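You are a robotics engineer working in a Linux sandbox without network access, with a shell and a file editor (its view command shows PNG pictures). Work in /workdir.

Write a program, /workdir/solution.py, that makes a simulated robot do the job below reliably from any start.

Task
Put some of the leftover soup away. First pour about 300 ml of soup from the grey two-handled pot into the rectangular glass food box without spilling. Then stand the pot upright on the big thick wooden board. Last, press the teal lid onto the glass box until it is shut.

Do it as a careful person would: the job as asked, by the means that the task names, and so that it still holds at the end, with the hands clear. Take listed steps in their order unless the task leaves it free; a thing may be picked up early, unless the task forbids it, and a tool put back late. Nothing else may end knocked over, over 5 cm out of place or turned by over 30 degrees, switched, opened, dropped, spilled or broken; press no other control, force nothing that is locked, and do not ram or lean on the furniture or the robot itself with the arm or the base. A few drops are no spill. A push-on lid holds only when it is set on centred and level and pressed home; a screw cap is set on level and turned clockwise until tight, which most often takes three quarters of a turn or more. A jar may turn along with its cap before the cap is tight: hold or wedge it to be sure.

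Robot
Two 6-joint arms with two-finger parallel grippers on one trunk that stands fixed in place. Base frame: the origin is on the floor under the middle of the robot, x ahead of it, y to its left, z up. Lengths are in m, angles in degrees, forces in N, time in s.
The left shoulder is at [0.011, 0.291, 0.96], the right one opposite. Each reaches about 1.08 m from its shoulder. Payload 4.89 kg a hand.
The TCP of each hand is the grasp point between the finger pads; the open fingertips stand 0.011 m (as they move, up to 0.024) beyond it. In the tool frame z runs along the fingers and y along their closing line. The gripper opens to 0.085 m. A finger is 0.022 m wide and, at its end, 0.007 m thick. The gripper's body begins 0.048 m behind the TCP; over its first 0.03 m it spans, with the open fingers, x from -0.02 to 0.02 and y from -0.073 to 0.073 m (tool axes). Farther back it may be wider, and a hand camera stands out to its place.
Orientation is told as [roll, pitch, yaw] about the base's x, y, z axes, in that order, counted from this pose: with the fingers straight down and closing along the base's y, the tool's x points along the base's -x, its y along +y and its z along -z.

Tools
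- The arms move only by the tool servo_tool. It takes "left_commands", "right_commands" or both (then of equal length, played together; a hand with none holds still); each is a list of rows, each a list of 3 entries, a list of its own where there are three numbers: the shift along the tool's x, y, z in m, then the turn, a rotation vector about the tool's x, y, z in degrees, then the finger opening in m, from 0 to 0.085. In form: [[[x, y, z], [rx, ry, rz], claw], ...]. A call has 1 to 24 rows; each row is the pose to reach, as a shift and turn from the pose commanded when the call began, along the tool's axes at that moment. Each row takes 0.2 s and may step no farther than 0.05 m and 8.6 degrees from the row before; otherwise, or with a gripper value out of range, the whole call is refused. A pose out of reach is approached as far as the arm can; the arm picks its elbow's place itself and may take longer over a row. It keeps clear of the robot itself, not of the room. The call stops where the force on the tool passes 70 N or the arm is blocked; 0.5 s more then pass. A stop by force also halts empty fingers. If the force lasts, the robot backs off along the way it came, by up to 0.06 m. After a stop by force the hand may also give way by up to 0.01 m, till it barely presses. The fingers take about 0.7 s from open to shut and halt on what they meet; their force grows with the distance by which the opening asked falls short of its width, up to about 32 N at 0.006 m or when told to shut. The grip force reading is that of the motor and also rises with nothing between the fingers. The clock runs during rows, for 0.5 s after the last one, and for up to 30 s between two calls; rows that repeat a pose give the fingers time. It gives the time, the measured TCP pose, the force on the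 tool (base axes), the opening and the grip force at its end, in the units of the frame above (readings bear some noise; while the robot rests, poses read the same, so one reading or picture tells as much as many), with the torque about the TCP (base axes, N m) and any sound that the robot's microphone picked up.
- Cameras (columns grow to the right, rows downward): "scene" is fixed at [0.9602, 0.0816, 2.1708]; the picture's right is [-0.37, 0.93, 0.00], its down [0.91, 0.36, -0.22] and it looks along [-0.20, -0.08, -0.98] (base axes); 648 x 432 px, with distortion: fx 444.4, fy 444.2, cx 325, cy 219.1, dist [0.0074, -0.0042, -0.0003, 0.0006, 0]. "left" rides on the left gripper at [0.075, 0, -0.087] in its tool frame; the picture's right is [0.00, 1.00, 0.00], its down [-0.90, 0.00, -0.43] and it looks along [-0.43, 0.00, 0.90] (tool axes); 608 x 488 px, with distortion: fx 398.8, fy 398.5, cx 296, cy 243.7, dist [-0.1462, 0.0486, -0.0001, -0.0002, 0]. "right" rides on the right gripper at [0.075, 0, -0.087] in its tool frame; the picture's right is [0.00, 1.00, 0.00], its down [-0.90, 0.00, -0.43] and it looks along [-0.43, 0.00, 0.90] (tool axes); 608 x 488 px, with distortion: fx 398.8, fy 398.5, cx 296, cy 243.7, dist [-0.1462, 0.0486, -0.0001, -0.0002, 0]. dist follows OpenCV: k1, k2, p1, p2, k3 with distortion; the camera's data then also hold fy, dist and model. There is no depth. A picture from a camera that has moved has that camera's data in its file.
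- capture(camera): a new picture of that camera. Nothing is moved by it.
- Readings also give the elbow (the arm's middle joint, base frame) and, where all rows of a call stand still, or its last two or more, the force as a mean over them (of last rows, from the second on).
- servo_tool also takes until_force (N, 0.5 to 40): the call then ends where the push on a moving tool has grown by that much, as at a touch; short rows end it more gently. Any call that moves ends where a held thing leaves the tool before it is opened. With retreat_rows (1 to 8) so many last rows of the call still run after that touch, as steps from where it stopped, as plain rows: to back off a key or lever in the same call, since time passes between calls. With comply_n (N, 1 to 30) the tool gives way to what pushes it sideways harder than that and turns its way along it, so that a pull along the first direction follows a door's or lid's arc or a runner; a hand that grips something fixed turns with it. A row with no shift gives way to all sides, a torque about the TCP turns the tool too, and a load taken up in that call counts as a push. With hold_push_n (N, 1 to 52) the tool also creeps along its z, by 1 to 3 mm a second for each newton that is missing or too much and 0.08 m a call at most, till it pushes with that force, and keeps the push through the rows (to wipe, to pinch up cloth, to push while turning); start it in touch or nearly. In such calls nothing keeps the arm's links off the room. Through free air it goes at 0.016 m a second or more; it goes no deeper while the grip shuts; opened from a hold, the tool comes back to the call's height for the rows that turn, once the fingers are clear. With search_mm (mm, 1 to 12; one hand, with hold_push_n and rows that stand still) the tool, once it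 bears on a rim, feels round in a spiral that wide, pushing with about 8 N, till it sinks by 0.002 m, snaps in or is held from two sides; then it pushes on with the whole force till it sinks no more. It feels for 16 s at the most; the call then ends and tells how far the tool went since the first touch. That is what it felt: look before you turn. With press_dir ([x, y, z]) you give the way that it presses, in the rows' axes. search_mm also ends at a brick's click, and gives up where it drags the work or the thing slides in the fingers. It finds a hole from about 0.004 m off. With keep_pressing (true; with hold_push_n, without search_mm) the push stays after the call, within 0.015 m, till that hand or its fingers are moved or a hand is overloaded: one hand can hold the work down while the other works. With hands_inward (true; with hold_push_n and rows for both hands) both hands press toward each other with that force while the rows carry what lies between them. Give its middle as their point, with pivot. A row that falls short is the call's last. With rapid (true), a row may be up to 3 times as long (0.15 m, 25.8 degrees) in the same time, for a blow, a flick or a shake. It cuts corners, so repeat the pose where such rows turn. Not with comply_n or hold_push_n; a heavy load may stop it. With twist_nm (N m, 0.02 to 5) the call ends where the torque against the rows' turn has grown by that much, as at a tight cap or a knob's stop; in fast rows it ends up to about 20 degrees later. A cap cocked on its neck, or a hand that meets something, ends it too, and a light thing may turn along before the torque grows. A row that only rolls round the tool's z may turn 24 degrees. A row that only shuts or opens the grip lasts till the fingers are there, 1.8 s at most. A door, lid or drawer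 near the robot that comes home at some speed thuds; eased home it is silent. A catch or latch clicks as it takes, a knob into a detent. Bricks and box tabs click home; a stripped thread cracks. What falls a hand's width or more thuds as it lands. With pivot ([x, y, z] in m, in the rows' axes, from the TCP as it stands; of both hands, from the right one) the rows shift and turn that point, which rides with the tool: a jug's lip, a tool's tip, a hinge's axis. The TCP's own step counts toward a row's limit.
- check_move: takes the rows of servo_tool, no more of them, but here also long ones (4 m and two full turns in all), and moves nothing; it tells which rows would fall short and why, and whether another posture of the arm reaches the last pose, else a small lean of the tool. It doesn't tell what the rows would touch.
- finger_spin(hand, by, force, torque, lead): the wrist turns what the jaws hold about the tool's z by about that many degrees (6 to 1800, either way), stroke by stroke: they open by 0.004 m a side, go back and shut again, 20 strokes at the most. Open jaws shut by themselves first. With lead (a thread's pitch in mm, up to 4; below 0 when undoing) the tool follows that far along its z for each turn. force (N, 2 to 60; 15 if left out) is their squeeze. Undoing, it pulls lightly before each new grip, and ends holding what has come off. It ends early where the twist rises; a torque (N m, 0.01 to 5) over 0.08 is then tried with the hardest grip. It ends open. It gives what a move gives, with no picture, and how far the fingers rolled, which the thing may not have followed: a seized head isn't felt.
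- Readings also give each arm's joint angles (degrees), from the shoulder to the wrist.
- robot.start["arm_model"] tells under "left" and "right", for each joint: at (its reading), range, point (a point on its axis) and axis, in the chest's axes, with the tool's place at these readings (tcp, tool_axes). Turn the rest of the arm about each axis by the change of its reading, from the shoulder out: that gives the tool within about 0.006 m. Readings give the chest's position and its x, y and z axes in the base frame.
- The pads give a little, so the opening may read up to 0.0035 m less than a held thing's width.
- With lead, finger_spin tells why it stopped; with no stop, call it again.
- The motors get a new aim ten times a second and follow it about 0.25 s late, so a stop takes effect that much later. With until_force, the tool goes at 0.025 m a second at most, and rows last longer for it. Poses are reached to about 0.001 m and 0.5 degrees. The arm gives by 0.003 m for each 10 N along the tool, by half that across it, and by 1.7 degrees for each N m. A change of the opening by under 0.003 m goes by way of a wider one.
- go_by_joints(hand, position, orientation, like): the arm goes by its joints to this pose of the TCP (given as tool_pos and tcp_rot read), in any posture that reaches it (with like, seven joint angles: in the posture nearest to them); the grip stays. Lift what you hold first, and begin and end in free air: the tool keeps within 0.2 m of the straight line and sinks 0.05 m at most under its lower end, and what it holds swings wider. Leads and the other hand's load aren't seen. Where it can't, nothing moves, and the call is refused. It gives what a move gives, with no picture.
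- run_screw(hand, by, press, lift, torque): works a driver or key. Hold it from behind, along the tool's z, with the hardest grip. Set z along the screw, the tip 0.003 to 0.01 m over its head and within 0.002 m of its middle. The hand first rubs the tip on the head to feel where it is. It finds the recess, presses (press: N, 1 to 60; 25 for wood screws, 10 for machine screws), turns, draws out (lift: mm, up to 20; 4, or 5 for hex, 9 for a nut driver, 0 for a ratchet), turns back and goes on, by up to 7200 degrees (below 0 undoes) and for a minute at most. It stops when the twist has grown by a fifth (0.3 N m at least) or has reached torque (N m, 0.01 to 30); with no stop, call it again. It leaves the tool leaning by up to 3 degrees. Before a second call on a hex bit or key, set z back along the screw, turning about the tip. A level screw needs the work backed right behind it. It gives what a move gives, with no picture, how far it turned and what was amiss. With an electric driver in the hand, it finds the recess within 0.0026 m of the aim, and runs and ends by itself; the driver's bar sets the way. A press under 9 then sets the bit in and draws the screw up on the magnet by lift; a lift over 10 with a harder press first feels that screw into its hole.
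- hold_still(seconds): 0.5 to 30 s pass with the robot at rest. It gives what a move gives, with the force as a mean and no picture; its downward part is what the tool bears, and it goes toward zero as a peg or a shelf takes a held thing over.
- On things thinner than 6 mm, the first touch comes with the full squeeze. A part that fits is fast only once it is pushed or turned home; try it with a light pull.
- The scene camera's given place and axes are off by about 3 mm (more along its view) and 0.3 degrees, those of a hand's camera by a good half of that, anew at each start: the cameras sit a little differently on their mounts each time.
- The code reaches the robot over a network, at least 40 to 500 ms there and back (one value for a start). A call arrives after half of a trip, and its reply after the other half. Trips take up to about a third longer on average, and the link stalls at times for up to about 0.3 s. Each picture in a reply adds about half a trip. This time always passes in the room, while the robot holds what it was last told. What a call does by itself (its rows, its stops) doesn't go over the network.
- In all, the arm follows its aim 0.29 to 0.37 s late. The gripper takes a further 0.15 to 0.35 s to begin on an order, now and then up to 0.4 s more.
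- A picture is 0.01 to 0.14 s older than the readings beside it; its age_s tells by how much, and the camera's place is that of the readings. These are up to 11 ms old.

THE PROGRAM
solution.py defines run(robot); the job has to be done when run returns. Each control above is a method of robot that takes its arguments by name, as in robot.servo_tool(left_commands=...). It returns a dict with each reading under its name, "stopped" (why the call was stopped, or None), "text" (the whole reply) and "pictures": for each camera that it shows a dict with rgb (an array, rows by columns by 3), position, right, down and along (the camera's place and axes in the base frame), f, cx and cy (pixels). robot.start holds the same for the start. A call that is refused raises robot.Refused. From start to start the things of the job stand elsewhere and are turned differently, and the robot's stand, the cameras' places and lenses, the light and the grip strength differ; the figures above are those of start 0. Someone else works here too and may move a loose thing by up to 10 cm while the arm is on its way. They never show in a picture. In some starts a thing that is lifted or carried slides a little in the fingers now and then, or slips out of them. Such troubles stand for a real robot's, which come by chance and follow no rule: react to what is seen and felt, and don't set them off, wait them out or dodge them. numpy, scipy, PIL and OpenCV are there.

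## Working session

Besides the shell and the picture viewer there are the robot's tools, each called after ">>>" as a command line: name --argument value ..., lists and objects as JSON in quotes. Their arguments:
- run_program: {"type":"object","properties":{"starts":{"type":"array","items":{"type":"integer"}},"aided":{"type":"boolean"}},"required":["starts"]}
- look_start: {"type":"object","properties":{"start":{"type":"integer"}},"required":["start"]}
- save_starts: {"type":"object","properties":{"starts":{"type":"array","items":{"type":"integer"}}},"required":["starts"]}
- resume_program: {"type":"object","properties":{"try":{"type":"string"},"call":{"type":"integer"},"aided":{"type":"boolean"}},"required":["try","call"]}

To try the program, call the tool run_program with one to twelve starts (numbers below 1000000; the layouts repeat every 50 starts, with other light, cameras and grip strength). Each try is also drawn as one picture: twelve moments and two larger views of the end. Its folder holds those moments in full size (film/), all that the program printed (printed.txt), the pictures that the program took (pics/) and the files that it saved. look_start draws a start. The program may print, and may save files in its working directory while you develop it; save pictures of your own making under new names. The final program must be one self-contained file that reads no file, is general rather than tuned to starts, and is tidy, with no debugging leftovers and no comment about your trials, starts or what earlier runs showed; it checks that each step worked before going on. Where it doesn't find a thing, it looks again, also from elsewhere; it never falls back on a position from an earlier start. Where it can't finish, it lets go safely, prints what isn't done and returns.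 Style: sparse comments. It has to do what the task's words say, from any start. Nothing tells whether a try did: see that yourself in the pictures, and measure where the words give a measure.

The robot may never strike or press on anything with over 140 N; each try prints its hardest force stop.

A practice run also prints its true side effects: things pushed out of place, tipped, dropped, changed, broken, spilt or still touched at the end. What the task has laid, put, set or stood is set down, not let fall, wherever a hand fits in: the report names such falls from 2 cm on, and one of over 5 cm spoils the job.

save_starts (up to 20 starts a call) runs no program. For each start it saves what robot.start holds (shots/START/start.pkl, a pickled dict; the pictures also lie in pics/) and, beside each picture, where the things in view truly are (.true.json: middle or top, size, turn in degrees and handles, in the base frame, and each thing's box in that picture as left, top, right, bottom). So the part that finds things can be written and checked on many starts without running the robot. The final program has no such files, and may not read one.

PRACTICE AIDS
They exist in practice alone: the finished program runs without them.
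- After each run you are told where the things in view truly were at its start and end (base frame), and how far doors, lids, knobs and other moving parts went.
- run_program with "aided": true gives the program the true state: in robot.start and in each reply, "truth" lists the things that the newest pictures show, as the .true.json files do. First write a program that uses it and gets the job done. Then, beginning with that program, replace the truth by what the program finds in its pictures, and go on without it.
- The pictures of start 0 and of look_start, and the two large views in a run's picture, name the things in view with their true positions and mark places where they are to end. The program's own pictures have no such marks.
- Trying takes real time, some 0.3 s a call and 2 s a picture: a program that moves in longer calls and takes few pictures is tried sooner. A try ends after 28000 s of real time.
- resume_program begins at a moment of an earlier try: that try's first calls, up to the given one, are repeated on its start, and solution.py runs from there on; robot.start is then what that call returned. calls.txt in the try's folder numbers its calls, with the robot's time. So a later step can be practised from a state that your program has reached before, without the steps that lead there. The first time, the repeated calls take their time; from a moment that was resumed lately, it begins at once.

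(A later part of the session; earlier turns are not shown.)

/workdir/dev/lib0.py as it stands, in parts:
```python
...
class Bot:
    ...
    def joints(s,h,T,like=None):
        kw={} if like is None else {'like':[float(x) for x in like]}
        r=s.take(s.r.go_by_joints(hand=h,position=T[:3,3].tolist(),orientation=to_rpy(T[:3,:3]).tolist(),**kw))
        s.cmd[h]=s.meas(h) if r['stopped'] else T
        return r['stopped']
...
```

View /workdir/dev/m.png

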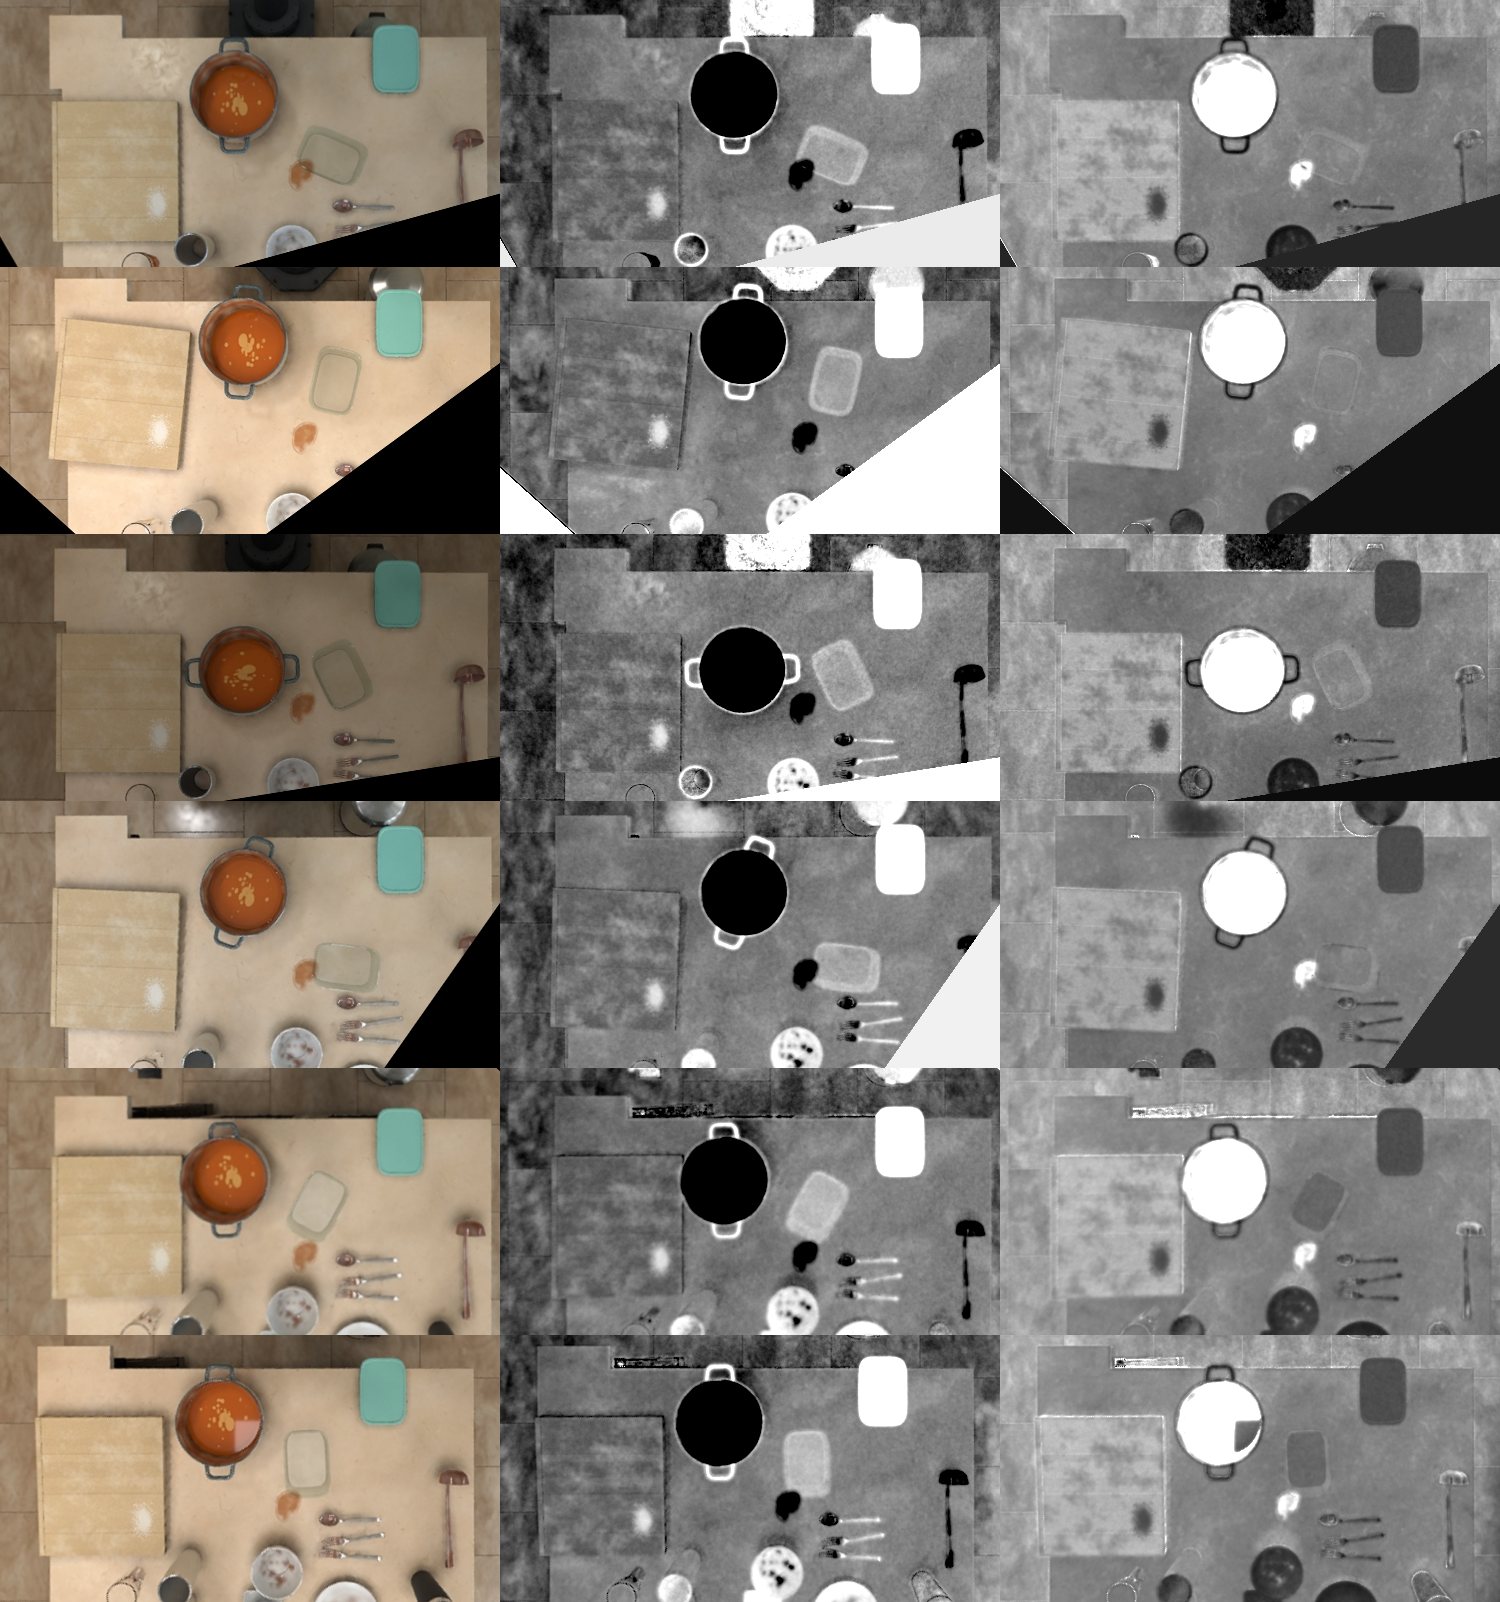

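```bash
cd /workdir; mkdir -p src; cat > src/a_geom.py <<'E'
"""Pour 300 ml of soup into the glass box, stand the pot on the board, press the lid on."""
import itertools

import cv2
import numpy as np
from scipy.spatial.transform import Rotation

HANDS = ("left", "right")
SIDE = {"left": 1, "right": -1}
X, Y, Z = np.eye(3)
FINGERS_DOWN = np.diag([-1.0, 1.0, -1.0])

COUNTER_Z = 0.92
POT_RADIUS, POT_FOOT_RADIUS = 0.121, 0.112
HANDLE_REACH, HANDLE_HEIGHT, RIM_OVER_HANDLE = 0.158, 0.088, 0.010
BOX_HALF, BOX_HEIGHT = (0.097, 0.067), 0.059
LID_HALF, LID_HALF_THICK = (0.102, 0.0705), 0.005
BOARD_HALF, BOARD_TOP = (0.21, 0.188), 0.042
FINGERTIP = 0.024


class Failure(Exception):
    pass


def unit(v):
    v = np.asarray(v, float)
    return v / np.linalg.norm(v, axis=-1, keepdims=True)


def shift(x=0.0, y=0.0, z=0.0):
    T = np.eye(4)
    T[:3, 3] = x, y, z
    return T


def turn(axis, degrees):
    T = np.eye(4)
    T[:3, :3] = Rotation.from_rotvec(unit(axis) * np.radians(degrees)).as_matrix()
    return T


def pose(position, rotation):
    T = shift(*position)
    T[:3, :3] = rotation
    return T


def flat(x, y, z, yaw):
    return shift(x, y, z) @ turn(Z, yaw)


def aimed(position, z, y):
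    z = unit(z)
    y = unit(y - z * np.dot(y, z))
    return pose(position, np.column_stack([np.cross(y, z), y, z]))


def yaw_of(T):
    return np.degrees(np.arctan2(T[1, 0], T[0, 0]))


def place(T, points):
    return np.asarray(points) @ np.swapaxes(T[..., :3, :3], -1, -2) + T[..., None, :3, 3]


def apart(A, B):
    angle = Rotation.from_matrix(A[:3, :3].T @ B[:3, :3]).magnitude()
    return np.linalg.norm(A[:3, 3] - B[:3, 3]), np.degrees(angle)


def blend(A, B, s):
    w = Rotation.from_matrix(A[:3, :3].T @ B[:3, :3]).as_rotvec()
    return pose((1 - s) * A[:3, 3] + s * B[:3, 3], A[:3, :3] @ Rotation.from_rotvec(s * w).as_matrix())


def like_turned(T, other):
    """Of the two half turns of a symmetric thing, the one nearer to the other pose."""
    return T if T[:3, 0] @ other[:3, 0] >= 0 else T @ turn(Z, 180)


def differs(A, B, metres, degrees):
    distance, angle = apart(like_turned(A, B), B)
    return distance > metres or angle > degrees


def ramp(value, low, high):
    return np.clip((value - low) / (high - low), 0, 1)


def outline(half, power, z=0.0, count=96):
    t = (np.arange(count) + 0.5) * 2 * np.pi / count
    c, s = np.cos(t), np.sin(t)
    r = (np.abs(c) ** power + np.abs(s) ** power) ** (-1 / power)
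    return np.column_stack([half[0] * r * c, half[1] * r * s, np.full(count, z)])
E
cat > src/b_vision.py <<'E'


# ---------------------------------------------------------------- vision

class Shape:
    """A thing as its top and bottom outlines and the colour cue that fills it."""

    def __init__(self, cue, height, top, bottom=None, wires=None):
        self.cue, self.height, self.top, self.wires = cue, height, top, wires
        self.bottom = top if bottom is None else bottom


def handle_wires():
    half = np.array([[0.036, 0.130, -0.003], [0.035, 0.138, -0.002], [0.033, 0.147, -0.001], [0.028, 0.155, 0],
                     [0.020, 0.158, 0], [0.012, 0.158, 0], [0.004, 0.158, 0]])
    one = np.vstack([half, half[::-1] * [-1, 1, 1]])
    return np.stack([one, one * [-1, -1, 1]])


POT = Shape("soup", HANDLE_HEIGHT, outline((0.1165, 0.1165), 2, RIM_OVER_HANDLE), wires=handle_wires())
EMPTY_BOX = Shape("glass", BOX_HEIGHT, outline(BOX_HALF, 5), outline((0.087, 0.059), 5, -BOX_HEIGHT))
FILLED_BOX = Shape("soup", BOX_HEIGHT, outline((0.085, 0.057), 5, -0.038), outline((0.083, 0.055), 5, -0.054))
LID = Shape("teal", LID_HALF_THICK, outline(LID_HALF, 5, 0.004), outline(LID_HALF, 5, -LID_HALF_THICK))
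BOARD = Shape("wood", 0.025, outline(BOARD_HALF, 40))
WORK_AREA = np.stack(np.meshgrid(np.arange(0.40, 1.30, 0.005), np.arange(-0.90, 0.85, 0.005), indexing="ij"), -1)


def at_height(xy, z):
    return np.concatenate([xy, np.full(xy.shape[:-1] + (1,), z)], -1)


class View:
    """A picture as colour cues relative to the counter's own colour. NaN marks what can't be judged."""

    def __init__(self, picture, correction=0.0):
        self.picture = picture
        self.eye = np.asarray(picture["position"], float) + correction
        red, green, blue = np.log(cv2.GaussianBlur(picture["rgb"].astype(np.float32), (0, 0), 0.7) + 4).transpose(2, 0, 1)
        tint = np.dstack([green - red, green - blue, (red + green + blue) / 3])
        seen = np.stack([self.sample(tint[..., k], at_height(WORK_AREA[40:130, 130:290], COUNTER_Z)) for k in range(3)], -1)
        plain = (np.abs(seen[..., 0] + 0.12) < 0.16) & (np.abs(seen[..., 1] - 0.18) < 0.18) & (seen[..., 2] > 3.9)
        tint -= np.median(seen[plain], 0) if plain.sum() > 200 else np.array([-0.12, 0.17, 5.0])
        self.greenness, self.yellowness, self.lightness = g, y, v = tint.transpose(2, 0, 1)

        def unless(mask, cue):
            return np.where(cv2.dilate(mask.astype(np.uint8), np.ones((3, 3), np.uint8)) > 0, np.nan, cue)

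        self.cues = {
            "soup": ramp(-g, 0.10, 0.38),
            "wire": ramp(g, 0.08, 0.25) * ramp(-v, 0.1, 0.4),
            "teal": ramp(g, 0.15, 0.45) * ramp(y, -0.32, -0.24) * ramp(v, -1.1, -0.8),
            "glass": unless((g > 0.14) | (g < -0.07) | (v < -0.55), ramp(g, -0.02, 0.07)),
            "wood": unless((g > 0.08) | (g < -0.16) | (v < -0.9), ramp(y, 0.01, 0.09) * ramp(v, -0.45, -0.3)),
        }

    def pixels(self, points):
        p = self.picture
        d = points - self.eye
        depth = d @ p["along"]
        depth = np.where(depth > 0.02, depth, np.nan)
        x, y = d @ p["right"] / depth, d @ p["down"] / depth
        k1, k2, p1, p2, k3 = p["dist"]
        r2 = x * x + y * y
        gain = np.where(r2 < 2.2, 1 + r2 * (k1 + r2 * (k2 + r2 * k3)), np.nan)
        return np.stack([p["cx"] + p["f"] * (x * gain + 2 * p1 * x * y + p2 * (r2 + 2 * x * x)),
                         p["cy"] + p["fy"] * (y * gain + p1 * (r2 + 2 * y * y) + 2 * p2 * x * y)], -1)

    @staticmethod
    def read(image, uv):
        rows = np.nan_to_num(uv, nan=-9.0).astype(np.float32).reshape(-1, uv.shape[-2], 2)
        values = cv2.remap(np.ascontiguousarray(image, np.float32), rows, None, cv2.INTER_LINEAR, borderValue=np.nan)
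        return values.reshape(uv.shape[:-1])

    def sample(self, image, points):
        return self.read(image, self.pixels(points))

    def across(self, image, curve, offsets):
        """Values beside a curve, at offsets in pixels; positive is outside of a counter-clockwise one."""
        uv = self.pixels(curve)
        step = unit(np.gradient(uv, axis=-2) + 1e-9)
        normal = np.stack([-step[..., 1], step[..., 0]], -1)
        return np.stack([self.read(image, uv + d * normal) for d in offsets])

    def match(self, shape, poses, width):
        """Edge contrast along the silhouette, for each pose: its sum and the share that could be judged."""
        top, bottom = place(poses, shape.top), place(poses, shape.bottom)
        scale = self.picture["f"] / np.linalg.norm(top[0].mean(0) - self.eye)
        offsets = max(width * scale, 2.0) * np.array([0.2, 0.6, 1.0])
        wall = np.cross(np.gradient(top, axis=-2), top - bottom)
        wall_seen = ((self.eye - top) * wall).sum(-1) > 0
        image = self.cues[shape.cue]
        contrast = [(self.across(image, c, -offsets) - self.across(image, c, offsets)).mean(0) for c in (top, bottom)]
        contrast = np.where(wall_seen, contrast[1], contrast[0])
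        score, share = np.nan_to_num(contrast).mean(-1), np.isfinite(contrast).mean(-1)
        if shape.wires is not None:
            score = 0.75 * score + 0.25 * self.wire_match(shape, poses, 0.0055 * scale)
        return score, share

    def wire_match(self, shape, poses, radius):
        offsets = radius * np.array([-0.6, 0, 0.6, -1.9, 1.9])
        values = self.across(self.cues["wire"], place(poses[:, None], shape.wires), offsets)
        return np.nan_to_num(values[:3].mean(0) - values[3:].mean(0)).mean((-1, -2))


def nudged(T, steps):
    out = np.repeat(T[None], len(steps), 0)
    out[:, :3, :3] = Rotation.from_rotvec(np.outer(np.radians(steps[:, 2]), Z)).as_matrix() @ T[:3, :3]
    out[:, :2, 3] += steps[:, :2]
    return out


def refine(views, shape, guess, widths=(0.012, 0.004)):
    """Shift and turn a pose till its outline fits the views best. Gives the pose and the fit's contrast."""
    moves = np.array(list(itertools.product((0, -1, 1), repeat=3))) * [1, 1, 57 / np.abs(shape.top).max()]
    best = guess
    for width in widths:
        step = width / 2
        for _ in range(40):
            poses = nudged(best, step * moves)
            scores = np.mean([view.match(shape, poses, width)[0] for view in views], 0)
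            best = poses[scores.argmax()]
            if scores.argmax() == 0:
                step /= 2
                if step < width / 20:
                    break
    return best, scores.max()


def search(views, shape, near=None, within=0.16):
    """Template search on the counter, then a fit of the outline."""
    level = (shape.top[0, 2] + shape.bottom[0, 2]) / 2 + COUNTER_Z + shape.height
    layers = np.stack([view.sample(view.cues[shape.cue], at_height(WORK_AREA, level)) for view in views])
    known = np.isfinite(layers).sum(0).astype(np.float32)
    total = np.nansum(layers, 0).astype(np.float32)
    radius = int(np.linalg.norm(shape.top[:, :2], axis=1).max() / 0.005) + 6
    allowed = np.ones(known.shape, bool) if near is None else np.linalg.norm(WORK_AREA - near[:2, 3], axis=-1) < within

    def mean_under(kernel):
        sums = [cv2.filter2D(layer, -1, kernel / kernel.sum(), borderType=cv2.BORDER_CONSTANT) for layer in (total, known)]
        return sums[0] / (sums[1] + 0.02), np.minimum(sums[1], 1)

    found = []
    for yaw in range(0, 180 if shape.wires is None else 1, 6):
        corners = place(turn(Z, yaw), (shape.top + shape.bottom) / 2)[:, 1::-1] / 0.005 + radius
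        inside = cv2.fillPoly(np.zeros((2 * radius + 1,) * 2, np.float32), [np.round(corners * 16).astype(np.int32)], 1, shift=4)
        around = cv2.dilate(inside, cv2.getStructuringElement(cv2.MORPH_ELLIPSE, (9, 9))) - inside
        (inner, inner_share), (outer, outer_share) = mean_under(inside), mean_under(around)
        score = (inner - outer) * np.sqrt(np.maximum(inner_share * outer_share, 0)) * allowed
        cell = np.unravel_index(score.argmax(), score.shape)
        found.append((score[cell], flat(*WORK_AREA[cell], COUNTER_Z + shape.height, yaw)))
    guesses = [T for _, T in sorted(found, key=lambda f: -f[0])[:4]]
    if shape.wires is not None:
        centred = refine(views, Shape(shape.cue, shape.height, shape.top), guesses[0])[0]
        turned = nudged(centred, np.outer(np.arange(0, 180, 2.0), Z))
        guesses = [turned[np.sum([view.match(shape, turned, 0.004)[0] for view in views], 0).argmax()]]
    return max((refine(views, shape, T) for T in guesses), key=lambda fit: fit[1])


def counter_edge(view, y_from, y_to):
    """The x of the counter's front edge, where its plain colour begins."""
    xs, ys = np.arange(0.42, 0.72, 0.001), np.linspace(y_from, y_to, 60)
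    plain = ramp(view.lightness, -0.5, -0.15) * ramp(view.greenness, 0.14, 0.08)
    rows = view.sample(plain, at_height(np.stack(np.meshgrid(xs, ys, indexing="ij"), -1), COUNTER_Z))
    rise = np.nan_to_num(rows[6:] - rows[:-6]).mean(1)
    return xs[3 + cv2.GaussianBlur(rise, (0, 0), 2).argmax()]
E
cat > dev/tv.py <<'E'
import json,pickle,time,sys
exec(open('src/a_geom.py').read()+open('src/b_vision.py').read())
def lay(s): return {x['name']:x for x in json.load(open(f'shots/{s}/pics/000_scene.true.json'))['things']}
def err(T,t,off=0): return '%5.1f %5.1f %5.1f'%(*(1000*(T[:2,3]-t['centre'][:2])),(yaw_of(T)+off-t['yaw']+90)%180-90)
if __name__=='__main__':
  for s in range(40):
    t0=time.time();v=View(pickle.load(open(f'shots/{s}/start.pkl','rb'))['pictures']['scene']);L=lay(s);o='%2d'%s
    for sh,n,off in ((POT,'enamel pot',90),(EMPTY_BOX,'glass food box',0),(BOARD,'pastry board',0),(LID,'box lid',0)):
        T,q=search([v],sh)
        o+=' | %s q%.2f'%(err(T,L[n],off) if n in L else '%.3f %.3f %5.1f'%(*T[:2,3],(yaw_of(T)+90)%180-90),q)
    print(o,'edge %.3f'%(counter_edge(v,-.2,.6)-T[0,3]),'%.1fs'%(time.time()-t0))
E
python3 dev/tv.py
```

```text
 0 |   2.8   2.0  -0.2 q0.65 | 304.0 -197.7 -15.6 q0.17 |  -2.2   4.8   0.1 q0.34 | 0.619 0.401   0.1 q0.69 edge -0.066 1.6s
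 1 |  -0.7   2.3   0.2 q0.63 | 344.5 -229.0  86.8 q0.16 |  -5.2   4.5  -0.7 q0.20 |  -1.7   3.8  -0.3 q0.68 edge -0.069 1.6s
 2 |   3.3   0.8   0.2 q0.65 | -204.0 -359.0  82.6 q0.12 |   1.0   3.5   0.1 q0.29 |   1.8   0.5   0.1 q0.64 edge -0.069 1.6s
 3 |   3.5  -8.2   0.3 q0.62 | 293.0 -144.5  81.6 q0.13 |   3.0  -6.0   0.4 q0.31 | 0.619 0.390   0.4 q0.67 edge -0.067 1.5s
 4 |   4.3  -2.7  -0.7 q0.59 | 355.0 -226.7 -72.9 q0.25 |  -0.2  -0.2   0.3 q0.33 |   2.5  -4.2   0.3 q0.66 edge -0.068 1.5s
 5 |  -7.7  -2.0   0.3 q0.69 |  -7.7  -3.5  -0.6 q0.34 | -14.2   0.3   0.2 q0.24 |  -9.0  -4.5   0.0 q0.64 edge -0.067 1.5s
 6 |  -8.0   2.0  -0.4 q0.67 | 326.5 -77.7 -17.3 q0.24 | -13.7   3.5   0.0 q0.37 | 0.661 0.405  -0.7 q0.69 edge -0.069 1.5s
 7 |  -5.0  -6.2  -0.1 q0.67 | 508.5  94.0  43.0 q0.22 | -10.5  -6.5   0.8 q0.26 |  -6.7 -10.0   0.1 q0.61 edge -0.067 1.6s
 8 |  -2.0   0.8   0.2 q0.65 | 519.3  35.8 -32.7 q0.28 |  -4.7   4.0   0.6 q0.19 |  -5.2   2.8  -0.4 q0.67 edge -0.068 1.5s
 9 |   2.8   3.8  -0.2 q0.64 | 333.5 -109.5 -73.6 q0.22 |  -2.5   0.3   0.9 q0.27 |   0.0   5.3   0.1 q0.64 edge -0.068 1.5s
10 |  -4.0   0.5   0.7 q0.66 |  -6.0  -1.2   0.7 q0.33 |  -8.2   5.0   0.5 q0.33 | 0.613 0.398   0.1 q0.64 edge -0.068 1.4s
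11 |  -7.0  -2.7   0.8 q0.58 | 292.8 -154.0 -69.3 q0.20 |  -9.5  -1.7   0.4 q0.44 | 0.610 0.393   0.4 q0.62 edge -0.067 1.4s
12 |  -3.0  -4.0  -0.4 q0.60 | 398.8 -79.7   3.9 q0.16 |  -9.0  -5.7   0.0 q0.36 |  -3.2  -5.5  -0.3 q0.65 edge -0.068 1.5s
13 |   0.8  -2.5  -0.5 q0.69 | 270.3 -136.7  77.6 q0.05 |  -2.5  -1.0  -0.3 q0.30 |   1.8  -4.5   0.3 q0.65 edge -0.067 1.5s
14 |   3.3  -3.0   0.8 q0.63 | 430.3 -160.7 -14.0 q0.21 |   1.5   3.0   0.2 q0.25 |   0.0  -1.7  -0.1 q0.63 edge -0.068 1.4s
15 |   5.0   7.8  -0.6 q0.66 | 458.5 -47.2  58.5 q0.21 |  -1.0  10.0  -0.5 q0.38 |   5.0  13.0  -0.3 q0.68 edge -0.069 1.4s
16 |   5.0   4.3   0.6 q0.64 | -443.0 -417.7   8.8 q0.12 |   3.0   7.8   0.5 q0.28 | 0.623 0.403   0.1 q0.68 edge -0.068 1.4s
17 |   4.3  10.0  -0.0 q0.67 | 330.0 -128.2 -82.6 q0.17 |   1.8  14.3  -0.3 q0.26 |   3.8  14.0  -0.4 q0.67 edge -0.070 1.5s
18 |  -1.0   4.0  -0.1 q0.62 | 444.3 -90.0  74.0 q0.20 |  -6.2   4.8   0.6 q0.40 | 0.669 0.453   0.0 q0.63 edge -0.069 1.5s
19 |   1.5  -7.2  -0.8 q0.64 | 328.3 -97.2   3.9 q0.17 |  -2.0  -8.0  -0.2 q0.30 | 0.671 0.442  -0.2 q0.67 edge -0.070 1.5s
20 |  -2.5   6.5   0.3 q0.64 | 355.3 -100.7 -87.3 q0.14 |  -5.5   8.8   0.7 q0.37 |  -5.5   3.0   0.4 q0.68 edge -0.067 1.4s
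21 |  -5.5  -4.0   0.4 q0.63 | 388.0 -144.5 -24.1 q0.19 |  -9.5  -3.2   0.0 q0.37 | 0.614 0.343  -0.0 q0.62 edge -0.068 1.5s
22 |   2.5   2.8   0.2 q0.60 | 326.8 -106.5  18.8 q0.20 |  -0.7   7.8   0.3 q0.35 |   1.0  -0.5   0.4 q0.61 edge -0.067 1.5s
23 |   0.3  -2.5   0.1 q0.66 |  -1.0  -4.0  -0.0 q0.31 |  -4.0  -6.5   0.7 q0.38 |  -2.7  -4.7   0.5 q0.63 edge -0.067 1.5s
24 |   1.3   2.5   0.2 q0.57 | 427.0 129.3 -35.4 q0.28 |   2.5   3.8   0.7 q0.37 | 0.671 0.401   0.0 q0.64 edge -0.068 1.6s
25 |  -3.0  -1.0   0.0 q0.60 | 311.0 -187.5  68.4 q0.24 |  -5.0   2.0   0.6 q0.43 |  -8.0   1.3   0.0 q0.65 edge -0.066 1.6s
26 |  -1.2  -3.0 -58.5 q0.36 | -34.2  -2.0  -0.4 q0.03 |  -2.5   1.0   1.0 q0.15 |  -6.7  -8.0   1.1 q0.20 edge -0.065 1.6s
27 |  -0.7   1.8   0.2 q0.66 | 457.0 -63.5  14.3 q0.19 |  -4.7   4.0   0.4 q0.40 | 0.618 0.349  -0.3 q0.62 edge -0.067 1.6s
28 |   3.5  13.5  -0.1 q0.63 | -193.5 -844.2 -80.9 q0.26 |  -1.7  18.0  -0.3 q0.27 | 0.621 0.370  -0.1 q0.66 edge -0.068 1.5s
29 |  -5.2   9.0   0.2 q0.65 | 387.5 -49.7 -81.7 q0.15 |  -8.2   7.3   0.4 q0.32 | 0.613 0.412  -0.1 q0.65 edge -0.068 1.6s
30 |   4.0  -1.7   0.7 q0.64 | -57.2 -701.0  16.8 q0.26 |   1.8   2.3   0.9 q0.26 | 0.622 0.447   0.2 q0.61 edge -0.067 1.6s
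31 |   3.8   3.3  -0.2 q0.68 | 460.0 -99.2  47.4 q0.21 |  -0.7   1.5   0.3 q0.31 |   2.8   1.8   0.4 q0.65 edge -0.068 1.7s
32 |   3.3   0.5  -0.2 q0.66 | 485.8 -95.5  67.7 q0.17 |  -3.2  -5.7   0.6 q0.31 | 0.623 0.351  -0.2 q0.66 edge -0.068 1.6s
33 |   9.0  -3.2  -0.0 q0.61 | 315.3 -170.5  46.1 q0.22 |   4.0  -1.0   0.3 q0.28 | 0.628 0.443   0.6 q0.67 edge -0.068 1.5s
34 |  -0.7   1.8  -0.2 q0.59 | 447.0 114.0 -86.2 q0.27 |   1.8   1.3   0.7 q0.40 | 0.618 0.350  -0.2 q0.64 edge -0.067 1.5s
35 |  -2.7  -3.2  -0.2 q0.61 | 536.5 -122.5  63.0 q0.19 |  -7.5  -4.2   0.2 q0.30 | 0.615 0.347   0.4 q0.62 edge -0.067 1.6s
36 |  -3.2  -0.5  -0.1 q0.68 |  -4.0  -1.2  -0.1 q0.30 |  -6.5  -1.0   0.0 q0.33 |  -4.7  -1.7   0.1 q0.65 edge -0.067 1.6s
37 |   3.0   2.5   0.1 q0.61 | 444.5 -108.5  60.6 q0.21 |  -5.0   2.8   0.2 q0.28 | 0.622 0.454  -0.1 q0.65 edge -0.068 1.6s
38 |   1.3   2.5  -0.5 q0.63 | 305.5 -129.0  83.7 q0.17 |  -2.2   3.0  -0.1 q0.32 |  -1.0   3.3   0.1 q0.64 edge -0.068 1.6s
39 |   4.3   0.5   0.8 q0.64 | 394.0 -85.5 -72.8 q0.24 |   2.0   5.0   1.3 q0.28 | 0.620 0.451   0.7 q0.66 edge -0.065 1.4s
```

```bash
cd /workdir && ls -la . src dev && cat src/a_geom.py && cat src/b_vision.py
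```

```text
.:
total 40
drwxr-xr-x  8 agent agent 4096 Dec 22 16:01 .
drwxr-xr-x 22 root  root  4096 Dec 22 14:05 ..
drwxr-xr-x  2 agent agent 4096 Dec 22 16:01 dev
drwxr-xr-x  2 agent agent 4096 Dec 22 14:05 pics
drwxr-xr-x  9 agent agent 4096 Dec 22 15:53 runs
drwxr-xr-x 42 agent agent 4096 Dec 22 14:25 shots
-rw-r--r--  1 agent agent 7174 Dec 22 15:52 solution.py
drwxr-xr-x  2 agent agent 4096 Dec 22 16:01 src
drwxr-xr-x  3 agent agent 4096 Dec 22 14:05 start0

dev:
total 12480
drwxr-xr-x 2 agent agent    4096 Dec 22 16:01 .
drwxr-xr-x 8 agent agent    4096 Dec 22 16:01 ..
-rw-r--r-- 1 agent agent     938 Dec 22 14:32 e1.py
-rw-r--r-- 1 agent agent    1374 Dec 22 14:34 e2.py
-rw-r--r-- 1 agent agent    1475 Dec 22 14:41 e3.py
-rw-r--r-- 1 agent agent    1937 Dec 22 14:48 e4.py
-rw-r--r-- 1 agent agent    1996 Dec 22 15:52 e5.py
-rw-r--r-- 1 agent agent     891 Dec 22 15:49 e6.py
-rw-r--r-- 1 agent agent    2038 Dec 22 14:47 feas.py
-rw-r--r-- 1 agent agent    1005 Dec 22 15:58 feat.py
-rw-r--r-- 1 agent agent    5178 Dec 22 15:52 lib0.py
-rw-r--r-- 1 agent agent 3289014 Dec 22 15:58 m.png
-rw-r--r-- 1 agent agent 3657675 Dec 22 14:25 m0.png
-rw-r--r-- 1 agent agent 3641951 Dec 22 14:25 m1.png
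-rw-r--r-- 1 agent agent 2125181 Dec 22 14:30 m2.png
-rw-r--r-- 1 agent agent     422 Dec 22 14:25 mont.py
-rw-r--r-- 1 agent agent     819 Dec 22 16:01 tv.py
-rw-r--r-- 1 agent agent    1099 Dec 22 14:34 vis0.py

src:
total 24
drwxr-xr-x 2 agent agent 4096 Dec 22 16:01 .
drwxr-xr-x 8 agent agent 4096 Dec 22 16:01 ..
-rw-r--r-- 1 agent agent 2481 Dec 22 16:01 a_geom.py
-rw-r--r-- 1 agent agent 8870 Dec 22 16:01 b_vision.py
"""Pour 300 ml of soup into the glass box, stand the pot on the board, press the lid on."""
import itertools

import cv2
import numpy as np
from scipy.spatial.transform import Rotation

HANDS = ("left", "right")
SIDE = {"left": 1, "right": -1}
X, Y, Z = np.eye(3)
FINGERS_DOWN = np.diag([-1.0, 1.0, -1.0])

COUNTER_Z = 0.92
POT_RADIUS, POT_FOOT_RADIUS = 0.121, 0.112
HANDLE_REACH, HANDLE_HEIGHT, RIM_OVER_HANDLE = 0.158, 0.088, 0.010
BOX_HALF, BOX_HEIGHT = (0.097, 0.067), 0.059
LID_HALF, LID_HALF_THICK = (0.102, 0.0705), 0.005
BOARD_HALF, BOARD_TOP = (0.21, 0.188), 0.042
FINGERTIP = 0.024


class Failure(Exception):
    pass


def unit(v):
    v = np.asarray(v, float)
    return v / np.linalg.norm(v, axis=-1, keepdims=True)


def shift(x=0.0, y=0.0, z=0.0):
    T = np.eye(4)
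    T[:3, 3] = x, y, z
    return T


def turn(axis, degrees):
    T = np.eye(4)
    T[:3, :3] = Rotation.from_rotvec(unit(axis) * np.radians(degrees)).as_matrix()
    return T


def pose(position, rotation):
    T = shift(*position)
    T[:3, :3] = rotation
    return T


def flat(x, y, z, yaw):
    return shift(x, y, z) @ turn(Z, yaw)


def aimed(position, z, y):
    z = unit(z)
    y = unit(y - z * np.dot(y, z))
    return pose(position, np.column_stack([np.cross(y, z), y, z]))


def yaw_of(T):
    return np.degrees(np.arctan2(T[1, 0], T[0, 0]))


def place(T, points):
    return np.asarray(points) @ np.swapaxes(T[..., :3, :3], -1, -2) + T[..., None, :3, 3]


def apart(A, B):
    angle = Rotation.from_matrix(A[:3, :3].T @ B[:3, :3]).magnitude()
    return np.linalg.norm(A[:3, 3] - B[:3, 3]), np.degrees(angle)


def blend(A, B, s):
    w = Rotation.from_matrix(A[:3, :3].T @ B[:3, :3]).as_rotvec()
    return pose((1 - s) * A[:3, 3] + s * B[:3, 3], A[:3, :3] @ Rotation.from_rotvec(s * w).as_matrix())


def like_turned(T, other):
    """Of the two half turns of a symmetric thing, the one nearer to the other pose."""
    return T if T[:3, 0] @ other[:3, 0] >= 0 else T @ turn(Z, 180)


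def differs(A, B, metres, degrees):
    distance, angle = apart(like_turned(A, B), B)
    return distance > metres or angle > degrees


def ramp(value, low, high):
    return np.clip((value - low) / (high - low), 0, 1)


def outline(half, power, z=0.0, count=96):
    t = (np.arange(count) + 0.5) * 2 * np.pi / count
    c, s = np.cos(t), np.sin(t)
    r = (np.abs(c) ** power + np.abs(s) ** power) ** (-1 / power)
    return np.column_stack([half[0] * r * c, half[1] * r * s, np.full(count, z)])


# ---------------------------------------------------------------- vision

class Shape:
    """A thing as its top and bottom outlines and the colour cue that fills it."""

    def __init__(self, cue, height, top, bottom=None, wires=None):
        self.cue, self.height, self.top, self.wires = cue, height, top, wires
        self.bottom = top if bottom is None else bottom


def handle_wires():
    half = np.array([[0.036, 0.130, -0.003], [0.035, 0.138, -0.002], [0.033, 0.147, -0.001], [0.028, 0.155, 0],
                     [0.020, 0.158, 0], [0.012, 0.158, 0], [0.004, 0.158, 0]])
    one = np.vstack([half, half[::-1] * [-1, 1, 1]])
    return np.stack([one, one * [-1, -1, 1]])


POT = Shape("soup", HANDLE_HEIGHT, outline((0.1165, 0.1165), 2, RIM_OVER_HANDLE), wires=handle_wires())
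EMPTY_BOX = Shape("glass", BOX_HEIGHT, outline(BOX_HALF, 5), outline((0.087, 0.059), 5, -BOX_HEIGHT))
FILLED_BOX = Shape("soup", BOX_HEIGHT, outline((0.085, 0.057), 5, -0.038), outline((0.083, 0.055), 5, -0.054))
LID = Shape("teal", LID_HALF_THICK, outline(LID_HALF, 5, 0.004), outline(LID_HALF, 5, -LID_HALF_THICK))
BOARD = Shape("wood", 0.025, outline(BOARD_HALF, 40))
WORK_AREA = np.stack(np.meshgrid(np.arange(0.40, 1.30, 0.005), np.arange(-0.90, 0.85, 0.005), indexing="ij"), -1)


def at_height(xy, z):
    return np.concatenate([xy, np.full(xy.shape[:-1] + (1,), z)], -1)


class View:
    """A picture as colour cues relative to the counter's own colour. NaN marks what can't be judged."""

    def __init__(self, picture, correction=0.0):
        self.picture = picture
        self.eye = np.asarray(picture["position"], float) + correction
        red, green, blue = np.log(cv2.GaussianBlur(picture["rgb"].astype(np.float32), (0, 0), 0.7) + 4).transpose(2, 0, 1)
        tint = np.dstack([green - red, green - blue, (red + green + blue) / 3])
        seen = np.stack([self.sample(tint[..., k], at_height(WORK_AREA[40:130, 130:290], COUNTER_Z)) for k in range(3)], -1)
        plain = (np.abs(seen[..., 0] + 0.12) < 0.16) & (np.abs(seen[..., 1] - 0.18) < 0.18) & (seen[..., 2] > 3.9)
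        tint -= np.median(seen[plain], 0) if plain.sum() > 200 else np.array([-0.12, 0.17, 5.0])
        self.greenness, self.yellowness, self.lightness = g, y, v = tint.transpose(2, 0, 1)

        def unless(mask, cue):
            return np.where(cv2.dilate(mask.astype(np.uint8), np.ones((3, 3), np.uint8)) > 0, np.nan, cue)

        self.cues = {
            "soup": ramp(-g, 0.10, 0.38),
            "wire": ramp(g, 0.08, 0.25) * ramp(-v, 0.1, 0.4),
            "teal": ramp(g, 0.15, 0.45) * ramp(y, -0.32, -0.24) * ramp(v, -1.1, -0.8),
            "glass": unless((g > 0.14) | (g < -0.07) | (v < -0.55), ramp(g, -0.02, 0.07)),
            "wood": unless((g > 0.08) | (g < -0.16) | (v < -0.9), ramp(y, 0.01, 0.09) * ramp(v, -0.45, -0.3)),
        }

    def pixels(self, points):
        p = self.picture
        d = points - self.eye
        depth = d @ p["along"]
        depth = np.where(depth > 0.02, depth, np.nan)
        x, y = d @ p["right"] / depth, d @ p["down"] / depth
        k1, k2, p1, p2, k3 = p["dist"]
        r2 = x * x + y * y
        gain = np.where(r2 < 2.2, 1 + r2 * (k1 + r2 * (k2 + r2 * k3)), np.nan)
        return np.stack([p["cx"] + p["f"] * (x * gain + 2 * p1 * x * y + p2 * (r2 + 2 * x * x)),
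                         p["cy"] + p["fy"] * (y * gain + p1 * (r2 + 2 * y * y) + 2 * p2 * x * y)], -1)

    @staticmethod
    def read(image, uv):
        rows = np.nan_to_num(uv, nan=-9.0).astype(np.float32).reshape(-1, uv.shape[-2], 2)
        values = cv2.remap(np.ascontiguousarray(image, np.float32), rows, None, cv2.INTER_LINEAR, borderValue=np.nan)
        return values.reshape(uv.shape[:-1])

    def sample(self, image, points):
        return self.read(image, self.pixels(points))

    def across(self, image, curve, offsets):
        """Values beside a curve, at offsets in pixels; positive is outside of a counter-clockwise one."""
        uv = self.pixels(curve)
        step = unit(np.gradient(uv, axis=-2) + 1e-9)
        normal = np.stack([-step[..., 1], step[..., 0]], -1)
        return np.stack([self.read(image, uv + d * normal) for d in offsets])

    def match(self, shape, poses, width):
        """Edge contrast along the silhouette, for each pose: its sum and the share that could be judged."""
        top, bottom = place(poses, shape.top), place(poses, shape.bottom)
        scale = self.picture["f"] / np.linalg.norm(top[0].mean(0) - self.eye)
        offsets = max(width * scale, 2.0) * np.array([0.2, 0.6, 1.0])
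        wall = np.cross(np.gradient(top, axis=-2), top - bottom)
        wall_seen = ((self.eye - top) * wall).sum(-1) > 0
        image = self.cues[shape.cue]
        contrast = [(self.across(image, c, -offsets) - self.across(image, c, offsets)).mean(0) for c in (top, bottom)]
        contrast = np.where(wall_seen, contrast[1], contrast[0])
        score, share = np.nan_to_num(contrast).mean(-1), np.isfinite(contrast).mean(-1)
        if shape.wires is not None:
            score = 0.75 * score + 0.25 * self.wire_match(shape, poses, 0.0055 * scale)
        return score, share

    def wire_match(self, shape, poses, radius):
        offsets = radius * np.array([-0.6, 0, 0.6, -1.9, 1.9])
        values = self.across(self.cues["wire"], place(poses[:, None], shape.wires), offsets)
        return np.nan_to_num(values[:3].mean(0) - values[3:].mean(0)).mean((-1, -2))


def nudged(T, steps):
    out = np.repeat(T[None], len(steps), 0)
    out[:, :3, :3] = Rotation.from_rotvec(np.outer(np.radians(steps[:, 2]), Z)).as_matrix() @ T[:3, :3]
    out[:, :2, 3] += steps[:, :2]
    return out


def refine(views, shape, guess, widths=(0.012, 0.004)):
    """Shift and turn a pose till its outline fits the views best. Gives the pose and the fit's contrast."""
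    moves = np.array(list(itertools.product((0, -1, 1), repeat=3))) * [1, 1, 57 / np.abs(shape.top).max()]
    best = guess
    for width in widths:
        step = width / 2
        for _ in range(40):
            poses = nudged(best, step * moves)
            scores = np.mean([view.match(shape, poses, width)[0] for view in views], 0)
            best = poses[scores.argmax()]
            if scores.argmax() == 0:
                step /= 2
                if step < width / 20:
                    break
    return best, scores.max()


def search(views, shape, near=None, within=0.16):
    """Template search on the counter, then a fit of the outline."""
    level = (shape.top[0, 2] + shape.bottom[0, 2]) / 2 + COUNTER_Z + shape.height
    layers = np.stack([view.sample(view.cues[shape.cue], at_height(WORK_AREA, level)) for view in views])
    known = np.isfinite(layers).sum(0).astype(np.float32)
    total = np.nansum(layers, 0).astype(np.float32)
    radius = int(np.linalg.norm(shape.top[:, :2], axis=1).max() / 0.005) + 6
    allowed = np.ones(known.shape, bool) if near is None else np.linalg.norm(WORK_AREA - near[:2, 3], axis=-1) < within

    def mean_under(kernel):
        sums = [cv2.filter2D(layer, -1, kernel / kernel.sum(), borderType=cv2.BORDER_CONSTANT) for layer in (total, known)]
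        return sums[0] / (sums[1] + 0.02), np.minimum(sums[1], 1)

    found = []
    for yaw in range(0, 180 if shape.wires is None else 1, 6):
        corners = place(turn(Z, yaw), (shape.top + shape.bottom) / 2)[:, 1::-1] / 0.005 + radius
        inside = cv2.fillPoly(np.zeros((2 * radius + 1,) * 2, np.float32), [np.round(corners * 16).astype(np.int32)], 1, shift=4)
        around = cv2.dilate(inside, cv2.getStructuringElement(cv2.MORPH_ELLIPSE, (9, 9))) - inside
        (inner, inner_share), (outer, outer_share) = mean_under(inside), mean_under(around)
        score = (inner - outer) * np.sqrt(np.maximum(inner_share * outer_share, 0)) * allowed
        cell = np.unravel_index(score.argmax(), score.shape)
        found.append((score[cell], flat(*WORK_AREA[cell], COUNTER_Z + shape.height, yaw)))
    guesses = [T for _, T in sorted(found, key=lambda f: -f[0])[:4]]
    if shape.wires is not None:
        centred = refine(views, Shape(shape.cue, shape.height, shape.top), guesses[0])[0]
        turned = nudged(centred, np.outer(np.arange(0, 180, 2.0), Z))
        guesses = [turned[np.sum([view.match(shape, turned, 0.004)[0] for view in views], 0).argmax()]]
    return max((refine(views, shape, T) for T in guesses), key=lambda fit: fit[1])


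def counter_edge(view, y_from, y_to):
    """The x of the counter's front edge, where its plain colour begins."""
    xs, ys = np.arange(0.42, 0.72, 0.001), np.linspace(y_from, y_to, 60)
    plain = ramp(view.lightness, -0.5, -0.15) * ramp(view.greenness, 0.14, 0.08)
    rows = view.sample(plain, at_height(np.stack(np.meshgrid(xs, ys, indexing="ij"), -1), COUNTER_Z))
    rise = np.nan_to_num(rows[6:] - rows[:-6]).mean(1)
    return xs[3 + cv2.GaussianBlur(rise, (0, 0), 2).argmax()]
```

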